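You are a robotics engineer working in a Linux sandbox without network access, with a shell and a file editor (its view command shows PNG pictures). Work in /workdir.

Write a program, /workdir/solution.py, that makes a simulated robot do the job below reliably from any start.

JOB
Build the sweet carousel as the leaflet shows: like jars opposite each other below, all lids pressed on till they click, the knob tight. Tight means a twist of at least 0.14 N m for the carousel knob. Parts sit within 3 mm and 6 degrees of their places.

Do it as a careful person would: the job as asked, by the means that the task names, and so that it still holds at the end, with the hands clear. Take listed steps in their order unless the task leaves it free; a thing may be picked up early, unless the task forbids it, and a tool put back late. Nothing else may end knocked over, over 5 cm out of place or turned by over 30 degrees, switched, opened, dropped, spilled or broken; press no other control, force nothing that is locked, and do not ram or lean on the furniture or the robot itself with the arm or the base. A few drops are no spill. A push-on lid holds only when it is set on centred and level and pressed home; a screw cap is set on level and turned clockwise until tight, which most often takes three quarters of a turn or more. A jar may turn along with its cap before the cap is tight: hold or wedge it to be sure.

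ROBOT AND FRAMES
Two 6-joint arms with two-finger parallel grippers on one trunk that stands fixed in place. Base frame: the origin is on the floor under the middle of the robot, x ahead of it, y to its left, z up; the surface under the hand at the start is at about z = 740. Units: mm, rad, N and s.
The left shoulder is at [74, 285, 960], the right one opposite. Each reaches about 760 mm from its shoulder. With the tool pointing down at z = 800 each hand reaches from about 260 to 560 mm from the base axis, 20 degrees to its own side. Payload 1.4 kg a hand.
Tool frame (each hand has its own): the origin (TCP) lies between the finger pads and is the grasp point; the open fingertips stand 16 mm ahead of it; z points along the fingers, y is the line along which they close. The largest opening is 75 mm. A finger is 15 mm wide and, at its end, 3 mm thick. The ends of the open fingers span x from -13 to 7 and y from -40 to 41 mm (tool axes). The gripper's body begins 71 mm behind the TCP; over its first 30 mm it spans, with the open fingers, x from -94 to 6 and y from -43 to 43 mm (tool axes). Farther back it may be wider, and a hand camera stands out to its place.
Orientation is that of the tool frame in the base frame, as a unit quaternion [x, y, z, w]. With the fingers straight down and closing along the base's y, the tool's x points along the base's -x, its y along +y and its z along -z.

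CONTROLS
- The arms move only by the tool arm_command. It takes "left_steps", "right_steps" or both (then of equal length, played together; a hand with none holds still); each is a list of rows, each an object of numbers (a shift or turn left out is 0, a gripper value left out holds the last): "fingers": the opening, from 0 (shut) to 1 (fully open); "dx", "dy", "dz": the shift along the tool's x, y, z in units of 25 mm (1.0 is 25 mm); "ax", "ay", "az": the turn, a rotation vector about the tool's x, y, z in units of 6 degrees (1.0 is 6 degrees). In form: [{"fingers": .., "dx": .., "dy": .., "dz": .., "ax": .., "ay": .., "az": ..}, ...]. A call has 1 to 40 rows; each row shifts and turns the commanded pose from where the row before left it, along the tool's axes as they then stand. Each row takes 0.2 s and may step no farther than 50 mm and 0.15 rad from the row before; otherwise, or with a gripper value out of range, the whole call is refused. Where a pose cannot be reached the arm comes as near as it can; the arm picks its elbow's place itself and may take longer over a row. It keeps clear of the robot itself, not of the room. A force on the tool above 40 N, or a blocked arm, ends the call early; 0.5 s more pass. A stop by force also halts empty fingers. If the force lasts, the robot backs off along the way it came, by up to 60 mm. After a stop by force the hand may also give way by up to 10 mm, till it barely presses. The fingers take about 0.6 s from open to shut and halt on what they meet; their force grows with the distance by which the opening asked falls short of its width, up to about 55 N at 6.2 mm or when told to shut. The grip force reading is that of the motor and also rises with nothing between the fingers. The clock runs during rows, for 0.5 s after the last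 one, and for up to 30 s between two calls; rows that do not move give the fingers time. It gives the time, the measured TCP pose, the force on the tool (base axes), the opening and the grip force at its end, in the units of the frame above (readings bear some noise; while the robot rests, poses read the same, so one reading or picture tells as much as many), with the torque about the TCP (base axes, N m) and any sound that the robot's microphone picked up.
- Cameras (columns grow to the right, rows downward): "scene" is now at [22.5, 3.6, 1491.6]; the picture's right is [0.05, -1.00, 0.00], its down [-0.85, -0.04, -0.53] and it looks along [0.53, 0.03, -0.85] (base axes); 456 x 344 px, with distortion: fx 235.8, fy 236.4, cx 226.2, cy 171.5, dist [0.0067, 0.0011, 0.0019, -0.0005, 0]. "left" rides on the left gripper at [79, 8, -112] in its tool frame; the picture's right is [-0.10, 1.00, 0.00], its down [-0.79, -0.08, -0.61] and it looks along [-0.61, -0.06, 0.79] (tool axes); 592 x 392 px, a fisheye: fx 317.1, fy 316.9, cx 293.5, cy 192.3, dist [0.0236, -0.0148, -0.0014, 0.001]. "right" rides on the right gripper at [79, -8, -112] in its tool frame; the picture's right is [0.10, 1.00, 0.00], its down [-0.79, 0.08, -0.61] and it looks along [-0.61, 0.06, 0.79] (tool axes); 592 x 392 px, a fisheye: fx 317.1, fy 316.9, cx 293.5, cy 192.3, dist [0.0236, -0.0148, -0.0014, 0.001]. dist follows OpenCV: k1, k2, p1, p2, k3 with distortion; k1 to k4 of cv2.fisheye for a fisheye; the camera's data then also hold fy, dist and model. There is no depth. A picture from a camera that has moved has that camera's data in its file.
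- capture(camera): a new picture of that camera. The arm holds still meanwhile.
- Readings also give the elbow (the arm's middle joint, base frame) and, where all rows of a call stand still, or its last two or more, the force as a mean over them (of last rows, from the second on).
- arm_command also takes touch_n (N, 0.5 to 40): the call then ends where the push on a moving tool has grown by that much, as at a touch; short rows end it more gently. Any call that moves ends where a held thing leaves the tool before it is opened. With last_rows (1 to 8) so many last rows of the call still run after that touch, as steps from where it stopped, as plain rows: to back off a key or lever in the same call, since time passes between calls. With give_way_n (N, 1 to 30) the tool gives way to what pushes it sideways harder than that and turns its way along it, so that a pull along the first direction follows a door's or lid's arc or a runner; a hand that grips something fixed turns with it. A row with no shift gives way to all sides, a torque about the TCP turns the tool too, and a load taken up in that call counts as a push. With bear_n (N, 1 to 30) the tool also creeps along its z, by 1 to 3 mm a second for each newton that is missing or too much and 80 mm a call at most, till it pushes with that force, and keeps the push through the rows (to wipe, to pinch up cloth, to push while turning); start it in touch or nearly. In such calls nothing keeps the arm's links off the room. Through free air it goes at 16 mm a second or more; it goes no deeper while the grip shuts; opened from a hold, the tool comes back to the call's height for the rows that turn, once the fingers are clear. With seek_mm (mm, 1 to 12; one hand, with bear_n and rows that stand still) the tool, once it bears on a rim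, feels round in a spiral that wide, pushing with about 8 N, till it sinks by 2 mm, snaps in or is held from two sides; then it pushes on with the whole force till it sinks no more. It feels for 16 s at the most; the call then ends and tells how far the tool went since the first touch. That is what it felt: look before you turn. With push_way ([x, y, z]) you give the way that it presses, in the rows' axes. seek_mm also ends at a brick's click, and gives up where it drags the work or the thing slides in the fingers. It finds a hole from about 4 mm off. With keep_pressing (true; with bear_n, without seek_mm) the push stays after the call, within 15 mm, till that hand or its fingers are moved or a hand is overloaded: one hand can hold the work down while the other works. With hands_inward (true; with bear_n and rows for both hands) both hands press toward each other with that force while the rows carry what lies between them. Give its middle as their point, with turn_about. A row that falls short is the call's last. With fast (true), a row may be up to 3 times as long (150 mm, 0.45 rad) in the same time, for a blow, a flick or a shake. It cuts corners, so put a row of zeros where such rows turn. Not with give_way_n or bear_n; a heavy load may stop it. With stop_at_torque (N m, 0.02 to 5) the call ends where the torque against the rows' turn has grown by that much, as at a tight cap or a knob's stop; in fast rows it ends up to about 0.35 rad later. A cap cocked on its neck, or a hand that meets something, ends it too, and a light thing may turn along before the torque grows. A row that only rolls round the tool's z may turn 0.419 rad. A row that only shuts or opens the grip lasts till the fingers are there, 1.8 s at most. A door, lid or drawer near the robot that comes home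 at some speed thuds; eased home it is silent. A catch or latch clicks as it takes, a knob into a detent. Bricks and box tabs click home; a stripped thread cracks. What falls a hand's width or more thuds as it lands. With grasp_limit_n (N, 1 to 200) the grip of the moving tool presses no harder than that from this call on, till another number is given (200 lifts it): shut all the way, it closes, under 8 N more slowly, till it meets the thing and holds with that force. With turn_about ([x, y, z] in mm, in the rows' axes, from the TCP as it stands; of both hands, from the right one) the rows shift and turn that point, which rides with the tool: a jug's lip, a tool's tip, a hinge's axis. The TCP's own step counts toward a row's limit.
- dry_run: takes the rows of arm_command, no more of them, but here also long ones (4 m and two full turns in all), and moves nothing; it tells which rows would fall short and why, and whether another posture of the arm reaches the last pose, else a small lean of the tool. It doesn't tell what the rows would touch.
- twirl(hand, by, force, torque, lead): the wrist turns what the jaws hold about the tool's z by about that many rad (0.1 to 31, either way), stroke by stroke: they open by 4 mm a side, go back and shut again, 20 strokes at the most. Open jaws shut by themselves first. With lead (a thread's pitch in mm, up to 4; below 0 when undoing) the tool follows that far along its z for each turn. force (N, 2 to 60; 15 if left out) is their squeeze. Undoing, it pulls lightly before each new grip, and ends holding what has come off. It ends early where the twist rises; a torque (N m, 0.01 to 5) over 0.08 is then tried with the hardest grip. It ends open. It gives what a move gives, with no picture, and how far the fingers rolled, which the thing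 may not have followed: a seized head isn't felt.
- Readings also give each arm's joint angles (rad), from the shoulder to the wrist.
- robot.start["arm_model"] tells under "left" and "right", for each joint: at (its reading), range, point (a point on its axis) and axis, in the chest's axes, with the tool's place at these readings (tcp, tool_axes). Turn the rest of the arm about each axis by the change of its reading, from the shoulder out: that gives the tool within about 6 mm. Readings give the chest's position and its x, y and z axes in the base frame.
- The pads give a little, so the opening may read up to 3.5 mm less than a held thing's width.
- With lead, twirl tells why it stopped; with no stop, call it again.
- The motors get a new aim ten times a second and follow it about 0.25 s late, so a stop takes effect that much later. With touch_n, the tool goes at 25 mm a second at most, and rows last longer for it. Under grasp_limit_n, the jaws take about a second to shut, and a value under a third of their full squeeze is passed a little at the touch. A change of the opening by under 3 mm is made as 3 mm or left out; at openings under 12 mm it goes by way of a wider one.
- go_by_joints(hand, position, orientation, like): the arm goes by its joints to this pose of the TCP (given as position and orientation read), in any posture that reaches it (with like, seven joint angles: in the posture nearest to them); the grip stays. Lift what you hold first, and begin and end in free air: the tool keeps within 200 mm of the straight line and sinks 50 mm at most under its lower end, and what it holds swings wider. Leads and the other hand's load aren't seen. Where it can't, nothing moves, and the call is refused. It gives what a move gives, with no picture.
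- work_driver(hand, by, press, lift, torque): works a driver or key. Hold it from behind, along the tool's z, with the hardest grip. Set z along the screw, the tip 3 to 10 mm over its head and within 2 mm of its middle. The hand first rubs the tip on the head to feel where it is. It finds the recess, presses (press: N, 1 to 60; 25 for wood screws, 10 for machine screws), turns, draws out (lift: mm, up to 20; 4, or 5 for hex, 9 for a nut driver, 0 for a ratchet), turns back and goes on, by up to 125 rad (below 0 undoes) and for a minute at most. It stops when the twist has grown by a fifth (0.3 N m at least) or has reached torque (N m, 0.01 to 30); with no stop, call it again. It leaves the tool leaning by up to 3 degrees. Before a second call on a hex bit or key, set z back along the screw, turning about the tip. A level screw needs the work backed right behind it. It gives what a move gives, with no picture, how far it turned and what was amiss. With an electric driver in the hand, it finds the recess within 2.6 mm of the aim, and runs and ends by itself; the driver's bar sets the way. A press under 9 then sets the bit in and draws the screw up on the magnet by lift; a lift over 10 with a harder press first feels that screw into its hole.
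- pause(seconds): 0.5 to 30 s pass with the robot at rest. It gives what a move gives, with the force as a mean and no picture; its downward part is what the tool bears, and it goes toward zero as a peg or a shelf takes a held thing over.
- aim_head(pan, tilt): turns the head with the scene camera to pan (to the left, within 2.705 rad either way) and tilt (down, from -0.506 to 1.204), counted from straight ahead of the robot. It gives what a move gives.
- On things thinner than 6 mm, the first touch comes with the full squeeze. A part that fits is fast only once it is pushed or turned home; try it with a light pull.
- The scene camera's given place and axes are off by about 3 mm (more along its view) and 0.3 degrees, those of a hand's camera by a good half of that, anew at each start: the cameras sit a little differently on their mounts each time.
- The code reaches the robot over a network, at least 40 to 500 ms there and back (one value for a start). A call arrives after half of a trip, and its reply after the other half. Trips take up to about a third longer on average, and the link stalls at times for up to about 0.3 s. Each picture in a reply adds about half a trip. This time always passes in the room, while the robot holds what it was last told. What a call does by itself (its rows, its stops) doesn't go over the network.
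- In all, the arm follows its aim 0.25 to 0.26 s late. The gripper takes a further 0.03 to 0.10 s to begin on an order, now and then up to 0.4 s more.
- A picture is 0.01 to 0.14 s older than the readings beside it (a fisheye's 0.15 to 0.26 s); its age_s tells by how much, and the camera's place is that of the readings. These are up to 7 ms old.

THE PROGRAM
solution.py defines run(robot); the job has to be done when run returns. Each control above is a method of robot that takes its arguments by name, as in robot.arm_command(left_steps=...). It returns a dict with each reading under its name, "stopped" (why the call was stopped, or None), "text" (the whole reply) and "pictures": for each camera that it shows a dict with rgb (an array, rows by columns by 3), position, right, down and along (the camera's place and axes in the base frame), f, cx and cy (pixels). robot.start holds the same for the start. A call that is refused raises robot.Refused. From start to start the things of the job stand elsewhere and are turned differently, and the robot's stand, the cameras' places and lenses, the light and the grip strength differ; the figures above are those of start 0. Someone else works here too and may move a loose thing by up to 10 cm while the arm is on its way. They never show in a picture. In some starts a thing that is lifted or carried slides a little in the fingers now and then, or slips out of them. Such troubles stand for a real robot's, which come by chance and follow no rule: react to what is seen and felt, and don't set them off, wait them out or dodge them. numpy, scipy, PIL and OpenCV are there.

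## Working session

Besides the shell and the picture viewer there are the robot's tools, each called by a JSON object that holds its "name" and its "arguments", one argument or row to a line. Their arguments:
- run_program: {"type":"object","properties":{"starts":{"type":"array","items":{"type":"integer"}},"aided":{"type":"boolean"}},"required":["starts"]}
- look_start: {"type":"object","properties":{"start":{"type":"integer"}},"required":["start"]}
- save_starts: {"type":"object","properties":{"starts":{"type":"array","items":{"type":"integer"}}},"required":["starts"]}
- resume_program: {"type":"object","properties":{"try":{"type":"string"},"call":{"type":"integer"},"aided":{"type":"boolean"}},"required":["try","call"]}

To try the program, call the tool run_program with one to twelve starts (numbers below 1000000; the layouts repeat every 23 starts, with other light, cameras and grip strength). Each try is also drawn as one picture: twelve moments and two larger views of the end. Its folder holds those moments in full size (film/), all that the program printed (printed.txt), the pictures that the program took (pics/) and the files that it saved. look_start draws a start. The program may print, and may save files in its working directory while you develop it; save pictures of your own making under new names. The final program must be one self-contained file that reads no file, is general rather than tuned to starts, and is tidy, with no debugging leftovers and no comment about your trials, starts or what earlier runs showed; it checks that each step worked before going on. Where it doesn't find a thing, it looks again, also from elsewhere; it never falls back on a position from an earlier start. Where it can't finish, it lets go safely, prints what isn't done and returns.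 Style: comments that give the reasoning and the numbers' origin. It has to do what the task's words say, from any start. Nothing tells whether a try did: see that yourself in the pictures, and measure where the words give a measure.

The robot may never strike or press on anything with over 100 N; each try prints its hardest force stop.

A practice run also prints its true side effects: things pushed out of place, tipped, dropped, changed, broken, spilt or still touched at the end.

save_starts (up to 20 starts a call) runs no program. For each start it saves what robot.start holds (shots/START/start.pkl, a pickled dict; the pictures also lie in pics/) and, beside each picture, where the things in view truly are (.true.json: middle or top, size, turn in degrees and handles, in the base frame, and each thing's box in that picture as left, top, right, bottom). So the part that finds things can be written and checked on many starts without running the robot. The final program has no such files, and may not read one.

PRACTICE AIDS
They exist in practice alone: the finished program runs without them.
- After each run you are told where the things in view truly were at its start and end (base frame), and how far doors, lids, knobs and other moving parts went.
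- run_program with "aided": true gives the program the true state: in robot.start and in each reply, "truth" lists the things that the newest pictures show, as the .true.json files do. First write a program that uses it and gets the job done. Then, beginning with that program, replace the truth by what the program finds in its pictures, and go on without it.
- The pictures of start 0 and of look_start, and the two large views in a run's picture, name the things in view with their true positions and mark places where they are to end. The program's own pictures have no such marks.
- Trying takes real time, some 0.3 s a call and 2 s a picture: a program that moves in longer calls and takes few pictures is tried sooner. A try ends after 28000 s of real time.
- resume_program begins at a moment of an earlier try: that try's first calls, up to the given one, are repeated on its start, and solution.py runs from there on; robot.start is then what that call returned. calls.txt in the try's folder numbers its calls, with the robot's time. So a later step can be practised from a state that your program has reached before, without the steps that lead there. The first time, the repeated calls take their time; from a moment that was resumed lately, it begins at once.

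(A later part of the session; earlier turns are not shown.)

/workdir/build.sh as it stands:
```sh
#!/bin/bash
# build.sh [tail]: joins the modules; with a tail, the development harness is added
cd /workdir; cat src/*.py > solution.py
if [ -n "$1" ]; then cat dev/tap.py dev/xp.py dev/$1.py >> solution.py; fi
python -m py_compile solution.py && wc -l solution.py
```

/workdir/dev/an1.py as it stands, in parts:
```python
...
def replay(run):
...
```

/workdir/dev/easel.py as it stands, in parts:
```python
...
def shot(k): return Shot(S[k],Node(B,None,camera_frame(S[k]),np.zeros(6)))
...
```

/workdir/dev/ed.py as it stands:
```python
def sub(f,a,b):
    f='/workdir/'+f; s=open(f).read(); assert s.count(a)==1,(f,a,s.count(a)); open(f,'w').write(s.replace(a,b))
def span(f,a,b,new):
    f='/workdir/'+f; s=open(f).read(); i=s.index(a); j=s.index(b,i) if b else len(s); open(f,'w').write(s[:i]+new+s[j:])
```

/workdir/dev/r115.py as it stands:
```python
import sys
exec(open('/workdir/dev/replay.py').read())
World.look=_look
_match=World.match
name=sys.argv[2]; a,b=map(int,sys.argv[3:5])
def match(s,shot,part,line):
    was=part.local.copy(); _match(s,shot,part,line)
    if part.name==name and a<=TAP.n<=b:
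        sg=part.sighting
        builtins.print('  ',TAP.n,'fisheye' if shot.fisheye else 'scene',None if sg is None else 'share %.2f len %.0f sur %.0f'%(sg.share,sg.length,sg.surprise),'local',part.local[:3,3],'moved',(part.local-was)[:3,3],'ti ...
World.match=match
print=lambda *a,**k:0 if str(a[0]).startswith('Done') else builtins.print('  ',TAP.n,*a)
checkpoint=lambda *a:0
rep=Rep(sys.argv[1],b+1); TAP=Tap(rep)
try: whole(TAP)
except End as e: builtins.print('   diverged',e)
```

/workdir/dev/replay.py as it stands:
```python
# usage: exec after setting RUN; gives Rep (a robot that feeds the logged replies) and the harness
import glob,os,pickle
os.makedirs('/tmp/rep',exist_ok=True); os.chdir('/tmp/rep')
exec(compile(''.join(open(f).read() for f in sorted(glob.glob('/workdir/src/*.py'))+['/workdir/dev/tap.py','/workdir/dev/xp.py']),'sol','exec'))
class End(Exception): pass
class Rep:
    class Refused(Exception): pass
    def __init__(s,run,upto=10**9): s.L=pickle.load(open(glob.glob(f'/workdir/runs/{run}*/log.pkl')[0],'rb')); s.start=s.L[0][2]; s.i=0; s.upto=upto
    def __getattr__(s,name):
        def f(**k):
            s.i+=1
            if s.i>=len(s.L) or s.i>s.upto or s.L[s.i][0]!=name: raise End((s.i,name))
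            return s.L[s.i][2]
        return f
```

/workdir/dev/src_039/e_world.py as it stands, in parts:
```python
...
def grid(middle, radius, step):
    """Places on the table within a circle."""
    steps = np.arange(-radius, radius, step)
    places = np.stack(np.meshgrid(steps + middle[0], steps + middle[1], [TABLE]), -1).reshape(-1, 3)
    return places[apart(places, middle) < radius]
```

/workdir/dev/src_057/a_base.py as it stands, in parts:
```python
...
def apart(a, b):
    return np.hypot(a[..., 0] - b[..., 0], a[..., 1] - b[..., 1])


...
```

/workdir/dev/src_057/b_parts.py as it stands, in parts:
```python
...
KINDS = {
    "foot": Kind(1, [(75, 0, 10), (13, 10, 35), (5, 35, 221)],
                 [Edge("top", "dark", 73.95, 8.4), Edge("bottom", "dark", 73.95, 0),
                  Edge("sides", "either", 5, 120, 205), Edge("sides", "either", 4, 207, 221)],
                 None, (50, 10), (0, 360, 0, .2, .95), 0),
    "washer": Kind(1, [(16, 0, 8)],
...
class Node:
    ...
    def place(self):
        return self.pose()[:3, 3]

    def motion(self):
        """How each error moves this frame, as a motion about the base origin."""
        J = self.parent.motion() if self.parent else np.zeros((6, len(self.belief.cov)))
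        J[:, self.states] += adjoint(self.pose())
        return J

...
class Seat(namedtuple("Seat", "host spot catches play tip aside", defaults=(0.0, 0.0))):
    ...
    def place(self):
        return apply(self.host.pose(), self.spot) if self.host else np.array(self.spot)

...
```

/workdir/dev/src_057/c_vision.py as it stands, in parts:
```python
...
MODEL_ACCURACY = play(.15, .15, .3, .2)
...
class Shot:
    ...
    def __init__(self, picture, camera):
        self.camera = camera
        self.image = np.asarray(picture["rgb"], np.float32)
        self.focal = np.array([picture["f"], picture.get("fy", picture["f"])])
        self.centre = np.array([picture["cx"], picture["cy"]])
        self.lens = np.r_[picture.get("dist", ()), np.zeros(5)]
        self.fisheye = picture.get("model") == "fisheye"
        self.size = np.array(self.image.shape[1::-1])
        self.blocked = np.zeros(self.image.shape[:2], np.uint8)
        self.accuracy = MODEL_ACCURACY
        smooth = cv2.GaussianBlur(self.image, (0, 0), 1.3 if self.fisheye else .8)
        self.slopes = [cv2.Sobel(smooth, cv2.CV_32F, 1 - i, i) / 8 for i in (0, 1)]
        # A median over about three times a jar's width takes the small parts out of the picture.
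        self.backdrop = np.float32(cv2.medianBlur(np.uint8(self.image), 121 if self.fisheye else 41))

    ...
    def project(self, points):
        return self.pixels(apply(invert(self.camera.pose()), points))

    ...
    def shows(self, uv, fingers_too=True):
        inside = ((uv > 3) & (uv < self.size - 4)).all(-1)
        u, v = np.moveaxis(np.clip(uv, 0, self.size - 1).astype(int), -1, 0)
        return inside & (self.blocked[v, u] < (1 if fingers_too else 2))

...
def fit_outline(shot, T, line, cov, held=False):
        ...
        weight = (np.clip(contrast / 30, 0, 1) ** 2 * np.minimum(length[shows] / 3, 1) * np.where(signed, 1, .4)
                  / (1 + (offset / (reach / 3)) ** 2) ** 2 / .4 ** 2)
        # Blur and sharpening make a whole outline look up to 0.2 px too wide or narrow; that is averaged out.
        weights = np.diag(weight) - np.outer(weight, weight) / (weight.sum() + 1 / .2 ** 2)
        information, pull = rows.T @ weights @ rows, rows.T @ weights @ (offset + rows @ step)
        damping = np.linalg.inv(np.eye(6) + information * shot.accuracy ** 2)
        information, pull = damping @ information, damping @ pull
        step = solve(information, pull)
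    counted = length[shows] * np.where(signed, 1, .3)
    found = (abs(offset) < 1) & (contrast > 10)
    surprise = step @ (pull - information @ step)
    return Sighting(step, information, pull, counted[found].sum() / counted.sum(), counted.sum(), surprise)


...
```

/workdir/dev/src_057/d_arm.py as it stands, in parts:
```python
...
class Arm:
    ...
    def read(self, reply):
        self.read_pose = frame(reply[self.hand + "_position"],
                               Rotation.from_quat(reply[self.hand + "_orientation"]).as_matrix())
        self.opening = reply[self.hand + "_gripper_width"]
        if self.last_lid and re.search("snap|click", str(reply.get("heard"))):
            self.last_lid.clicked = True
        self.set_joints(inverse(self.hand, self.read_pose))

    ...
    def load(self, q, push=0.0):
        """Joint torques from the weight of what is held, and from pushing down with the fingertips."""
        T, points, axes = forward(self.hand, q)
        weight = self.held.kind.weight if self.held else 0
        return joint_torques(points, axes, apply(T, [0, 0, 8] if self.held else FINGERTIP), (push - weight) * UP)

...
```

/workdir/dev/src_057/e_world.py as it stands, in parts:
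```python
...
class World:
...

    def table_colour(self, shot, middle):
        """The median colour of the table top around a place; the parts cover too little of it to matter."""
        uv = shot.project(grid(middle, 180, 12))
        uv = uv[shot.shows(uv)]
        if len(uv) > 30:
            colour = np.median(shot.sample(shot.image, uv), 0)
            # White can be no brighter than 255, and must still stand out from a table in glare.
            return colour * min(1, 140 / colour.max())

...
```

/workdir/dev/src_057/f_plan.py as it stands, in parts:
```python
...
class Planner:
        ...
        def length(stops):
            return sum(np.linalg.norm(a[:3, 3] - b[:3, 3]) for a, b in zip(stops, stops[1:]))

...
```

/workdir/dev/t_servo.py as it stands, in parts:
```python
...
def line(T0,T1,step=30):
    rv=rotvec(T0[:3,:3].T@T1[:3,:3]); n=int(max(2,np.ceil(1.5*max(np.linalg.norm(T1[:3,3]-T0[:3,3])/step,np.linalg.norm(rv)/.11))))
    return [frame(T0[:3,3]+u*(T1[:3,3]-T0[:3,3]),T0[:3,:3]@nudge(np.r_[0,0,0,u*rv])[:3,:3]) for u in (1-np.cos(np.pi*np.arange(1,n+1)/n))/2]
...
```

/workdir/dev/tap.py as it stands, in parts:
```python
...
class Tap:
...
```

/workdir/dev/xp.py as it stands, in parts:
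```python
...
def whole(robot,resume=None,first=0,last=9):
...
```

View /workdir/v/a.png

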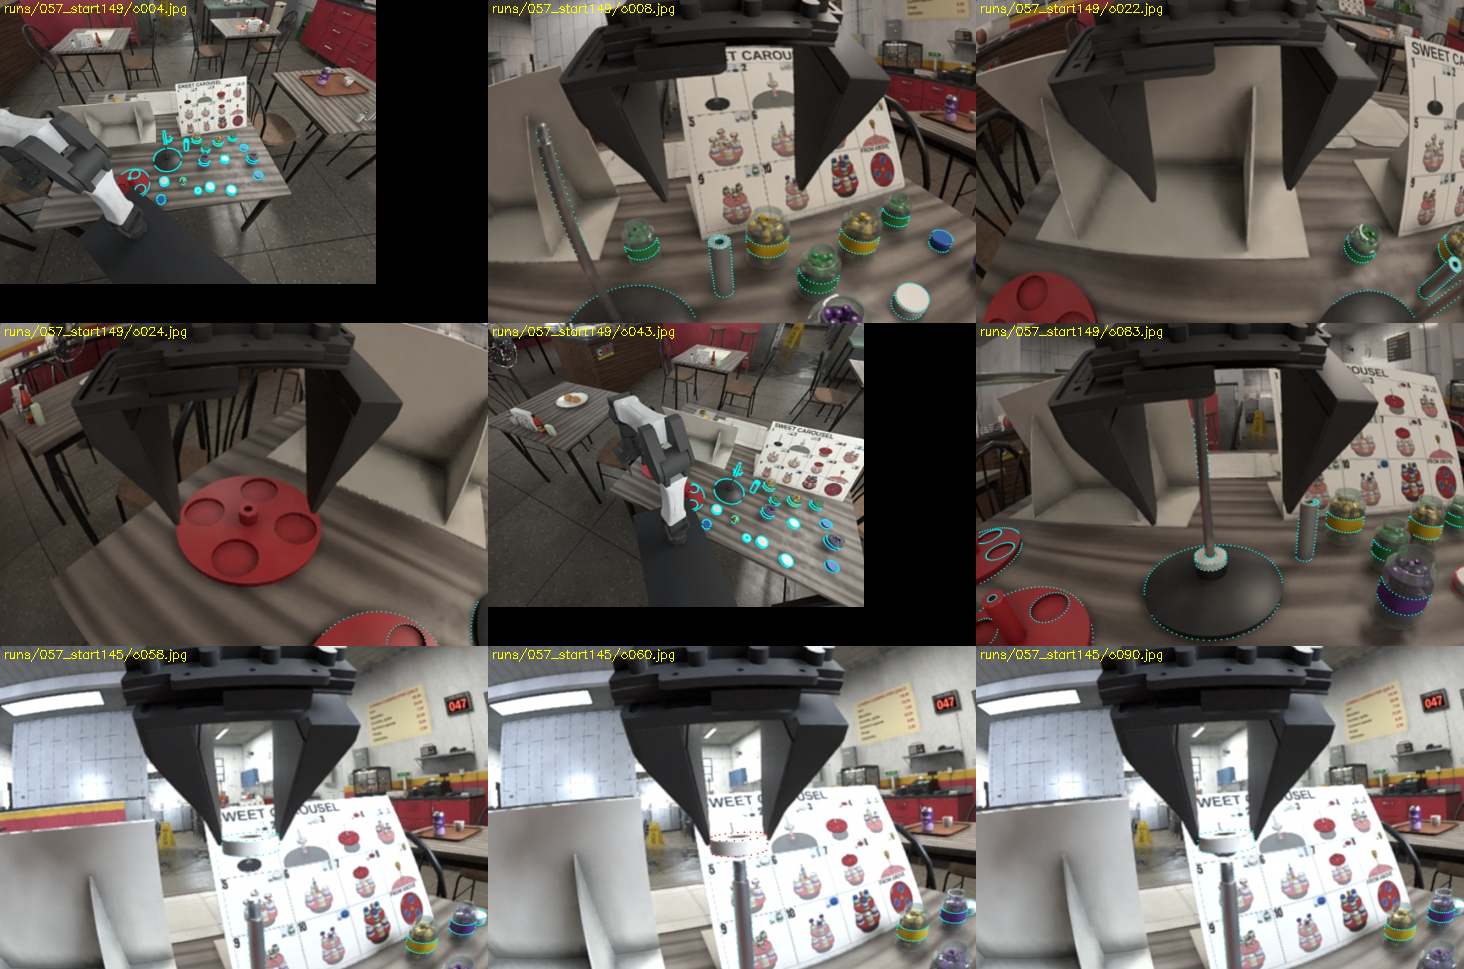

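```bash
cd /workdir && cat dev/whynot.py; cat > dev/r149.py <<'EOF'
import sys
exec(open('/workdir/dev/replay.py').read())
World.look=_look
_cand=candidates; _fit=fit_outline; _disc=World.discover
ON=[0]
def candidates(shot,kind,places,colour,toppled):
    out=_cand(shot,kind,places,colour,toppled)
    if ON[0]: builtins.print('  cands',[(round(float(s),2),p[:2].round().tolist()) for s,p,_ in out],'nearest place',apart(places,np.array([105,752,740.])).min().round(),'colour',colour)
    return out
def fit_outline(*a,**k):
    s=_fit(*a,**k)
    if ON[0]: builtins.print('     fit',a[1][:2,3],s and (round(s.share,2),round(s.length),s.step[:3]))
    return s
def discover(s,shot,kind,*a,**k):
    ON[0]=kind is KINDS['large tier'] and TAP.n in (22,24,83)
    if ON[0]:
        builtins.print(TAP.n,'eye',shot.camera.place(),'cam sd deg',np.sqrt(np.diag(shot.camera.motion()@s.belief.cov@shot.camera.motion().T))[3:]*57.3,'easels',[T[:2,3] for T in s.easels])
    r=_disc(s,shot,kind,*a,**k); ON[0]=0; return r
World.discover=discover
print=lambda *a,**k:0
checkpoint=lambda *a:0
rep=Rep('057_start149',85); TAP=Tap(rep)
try: whole(TAP)
except End as e: builtins.print('   diverged',e)
EOF
OMP_NUM_THREADS=1 python dev/r149.py
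```

```text
# for each true part that is not known after a look: at which stage its discovery fails
_search=World.search
def search(s,shot):
    _search(s,shot); seen=[]
    for n,q in T:
        if any(apart(q,z)<25 for z in seen): continue
        seen.append(q)
        if any(p.name==n and not p.lost and apart(q,p.place())<25 for p in s.parts): continue
        kind=KINDS[n]; P=np.r_[q,TABLE]; uv=shot.project(P+20*UP)
        if not shot.shows(uv): continue
        col=s.table_colour(shot,s.middle); pl=grid(P,10,3)
        if col is None: continue
        eye=shot.camera.place(); c=shot.sample(shot.image,shot.project(P+kind.patch[0]*ray(bearing(eye-P))+kind.patch[1]*UP))/col
        hsv=cv2.cvtColor(np.float32(c)[None,None],cv2.COLOR_RGB2HSV)[0,0]
        cs=candidates(shot,kind,pl,col,False); txt=''
        for sc,place,TT in cs[:1]:
            line=outline(kind.edges,apply(invert(TT),eye)); used=line.edge<3
            se=fit_outline(shot,TT,Outline(*(c_[used] for c_ in line)),np.diag((play(3)+play(0,.5))**2))
            ring=shot.sample(shot.image,shot.project(place+(kind.radius+16)*ray(np.arange(24)*15*DEG)))/col
            txt='score %.2f share %s around %.2f disc %d'%(sc,se and round(se.share,2),tinted(ring,(0,360,0,.5,2.6),shot.light(place)).mean(),len(s.discover(shot,kind,pl,col,[])))
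        builtins.print('   ',k,'hand' if shot.fisheye else 'scene',n,q.round(),'hsv %.0f %.2f %.2f shade %.2f'%(*hsv,shot.light(P)),txt)
World.search=search
22 eye [ 263.6  560.9 1049.8] cam sd deg [0.2 0.2 0.2] easels [array([818.5, 464.6]), array([374.5, 817.1])]
  cands [] nearest place 2.0 colour [100.6  91.6  82.5]
83 eye [281.3 289.5 931.7] cam sd deg [0.1 0.  0.1] easels [array([818.5, 464.6]), array([374.5, 817.1])]
  cands [(0.28, [112.0, 753.0])] nearest place 2.0 colour [87.1 79.2 68.8]
     fit [112.3 752.9] (np.float64(1.0), 129, array([-1.1, -6.8, -0. ]))
   diverged (86, 'capture')
```

```bash
cd /workdir && cat > /tmp/e2.py <<'EOF'
from ed import *
W='src/e_world.py'
span(W,'''    def table_colour(self, shot, middle):''','''        if len(uv) > 30:''','''    def table_colour(self, shot, middle):
        """The median colour of the table top around a place, or as near it as the picture shows. The parts cover too
        little of it to matter."""
        places = grid(middle, 450, 12)
        places = places[shot.shows(shot.project(places))]
        distances = apart(places, middle)
        uv = shot.project(places[np.argsort(distances)[:max((distances < 180).sum(), 150)]])
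''')
EOF
PYTHONPATH=dev python /tmp/e2.py; OMP_NUM_THREADS=1 python dev/r149.py; python - <<'EOF'
import pickle,numpy as np,cv2
L=pickle.load(open('/workdir/runs/057_start145/log.pkl','rb'))
ims=[]
for n in (58,60,64,70):
    im=np.array(L[n][2]['pictures']['left']['rgb'],np.uint8)[::-1,::-1]
    c=im[200:290,255:355].copy(); m=c.min(2)>=250; d=c.copy(); d[m]=(255,150,150)
    ims.append(np.vstack([cv2.resize(x,None,fx=3.5,fy=3.5,interpolation=cv2.INTER_NEAREST) for x in (c,d)]))
cv2.imwrite('/workdir/v/a.png',np.hstack(ims)[...,::-1])
EOF
```

```text
22 eye [ 263.6  560.9 1049.8] cam sd deg [0.2 0.2 0.2] easels [array([818.5, 464.6]), array([374.5, 817.1])]
  cands [] nearest place 2.0 colour [100.4  90.8  80.2]
24 eye [  72.7  511.  1007.5] cam sd deg [0.3 0.2 0.2] easels [array([818.5, 464.6]), array([374.5, 817.1])]
  cands [(0.75, [106.0, 753.0])] nearest place 2.0 colour [126.4 113.5 102.1]
     fit [106.3 752.9] (np.float64(0.94), 377, array([0.5, 0.5, 0.1]))
   diverged (26, 'arm_command')
```

View /workdir/v/a.png

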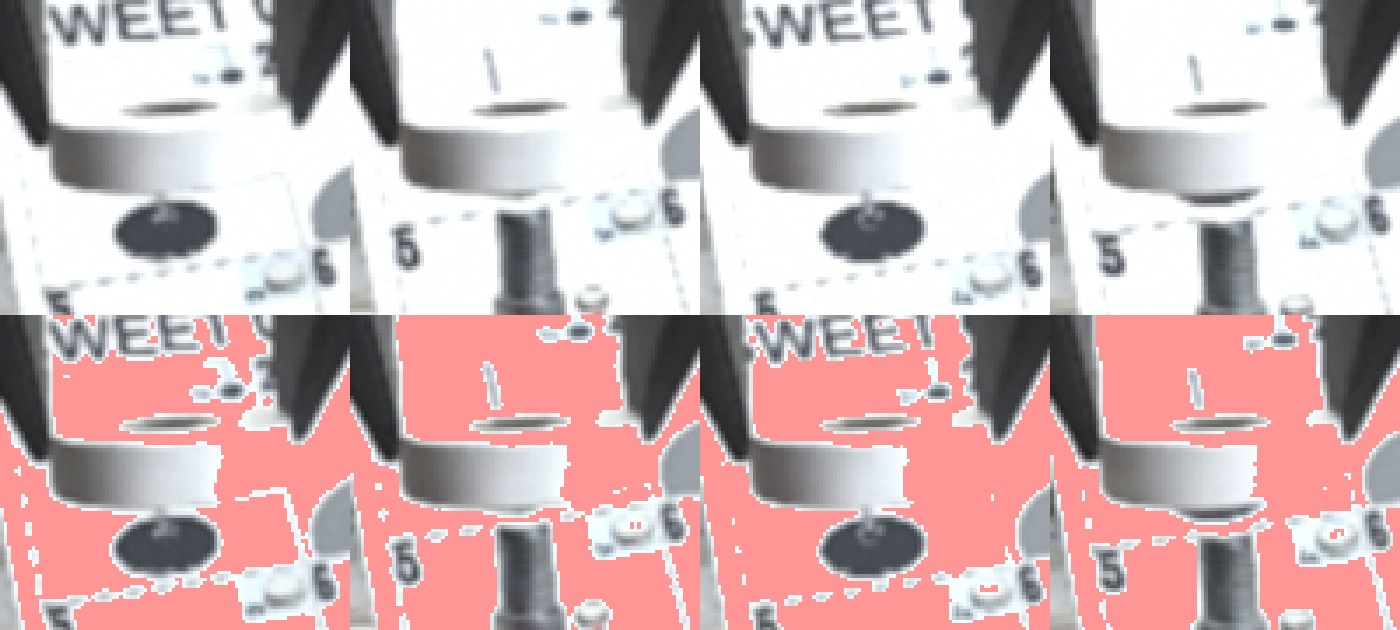

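```bash
cd /workdir && cat > /tmp/e3.py <<'EOF'
from ed import *
V='src/c_vision.py'
sub(V,'''        self.accuracy = MODEL_ACCURACY
''','''        self.blown_out = cv2.erode(np.uint8(self.image.min(2) > 247), np.ones((3, 3), np.uint8)) > 0
        self.accuracy = MODEL_ACCURACY
''')
sub(V,'''    counted = length[shows] * np.where(signed, 1, .3)
''','''    # Edges of unknown sign tell less. So does a pale edge that is missing where all is blown out to white.
    u, v = uv[shows].round().astype(int).T
    excused = shot.blown_out[v, u] & (line.mix[shows] >= 0).all(1)
    counted = length[shows] * np.where(signed, 1, .3) * np.where(excused, .3, 1)
''')
EOF
PYTHONPATH=dev python /tmp/e3.py; export OMP_NUM_THREADS=1; cp dev/r115.py /tmp/r.py; python dev/r115.py 057_start145 washer 56 61 2>&1 | cut -c1-200; (python dev/surv.py 0 > v/s0.txt 2>&1 &); timeout 520 python dev/surv.py 1 > v/s1.txt 2>&1; tail -qn1 v/s0.txt v/s1.txt
```

```text
   17 [17 63s] lose mj2[596 326 740]
   34 [34 115s] LAYOUT [('large tier', [422.0, 495.0]), ('small tier', [316.0, 289.0]), ('foot', [507.0, 162.0]), ('blue lid', [313.0, 9.0]), ('blue lid', [322.0, -196.0]), ('grape jar', [464.0, -82.0
   34 [34 115s] hand_on ww0[297 139 740] left 32 left 50
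   34 [34 115s] bring left ww0[297 139 740] 32 seat[451 330 740]
   41 [41 148s]   reach left miss [ 1.  -0.9 -0.8] hd -14 down 32 q3 2.71 err[ 4.6 -0.7  0. ] t0
   45 [45 157s]   inspect [-0.8 -1.3 30.2] sd 0.00 tilt 0.1 err[3.5 0.2 0.2] t0 
   47 [47 161s]   lower [2.1 1.6 0.1] hd -7 q3 2.28
   49 [49 165s] bring left ww0[453 332 740] 50 seat[507 162 775]
   54 [54 178s]   reach left miss [-0.3 -2.1 -0.3] hd -31 down 50 q3 2.44 err[ 2.8 -0.   0. ] t0
   58 fisheye share 0.67 len 52 sur 0 local [ 9.5 -0.  15.6] moved [-0.3 -0.   0. ] tilt 0.2 sd [0.3 0.7 0.7 0.5 0.4 2. ] host z 990.5 err[3.4 0.8 0.5] t0
   58 [58 187s]   inspect [ -1.5  -0.4 215.5] sd 0.79 tilt 0.2 err[3.4 0.8 0.5] t0 err[4.9 0.2 0.5] t0
   60 fisheye share 0.58 len 44 sur 0 local [ 9.5 -0.  15.6] moved [ 0. -0.  0.] tilt 0.2 sd [0.3 0.7 0.7 0.4 0.4 2. ] host z 966.7 err[4.  1.  0.7] t0
   61 [61 190s]   inspect [ -0.9  -0.1 191.7] sd 0.74 tilt 0.2 err[4.  1.1 0.7] t0 err[4.9 0.2 0.5] t0
   62 [62 192s]   lower [ -1.1  -0.5 191.3] hd -0 q3 1.88
   diverged (63, 'arm_command')
63 first, last, sure, phantoms [1149 1243 1212   23] Counter({'sleeve': 10, 'mint jar': 5, 'white lid': 4, 'blue lid': 3, 'knob': 3, 'lemon jar': 3, 'large tier': 1, 'washer': 1, 'grape jar': 1})
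63 first, last, sure, phantoms [1163 1251 1217   14] Counter({'sleeve': 12, 'white lid': 5, 'mint jar': 4, 'knob': 4, 'lemon jar': 3, 'large tier': 3, 'blue lid': 2, 'grape jar': 1})
```

```bash
cd /workdir && awk 'length>120' src/*.py; ./build.sh && cp solution.py dev/safe_058.py; ./build.sh t8; cp -r src dev/src_058
```

```text
2625 solution.py
2738 solution.py
```

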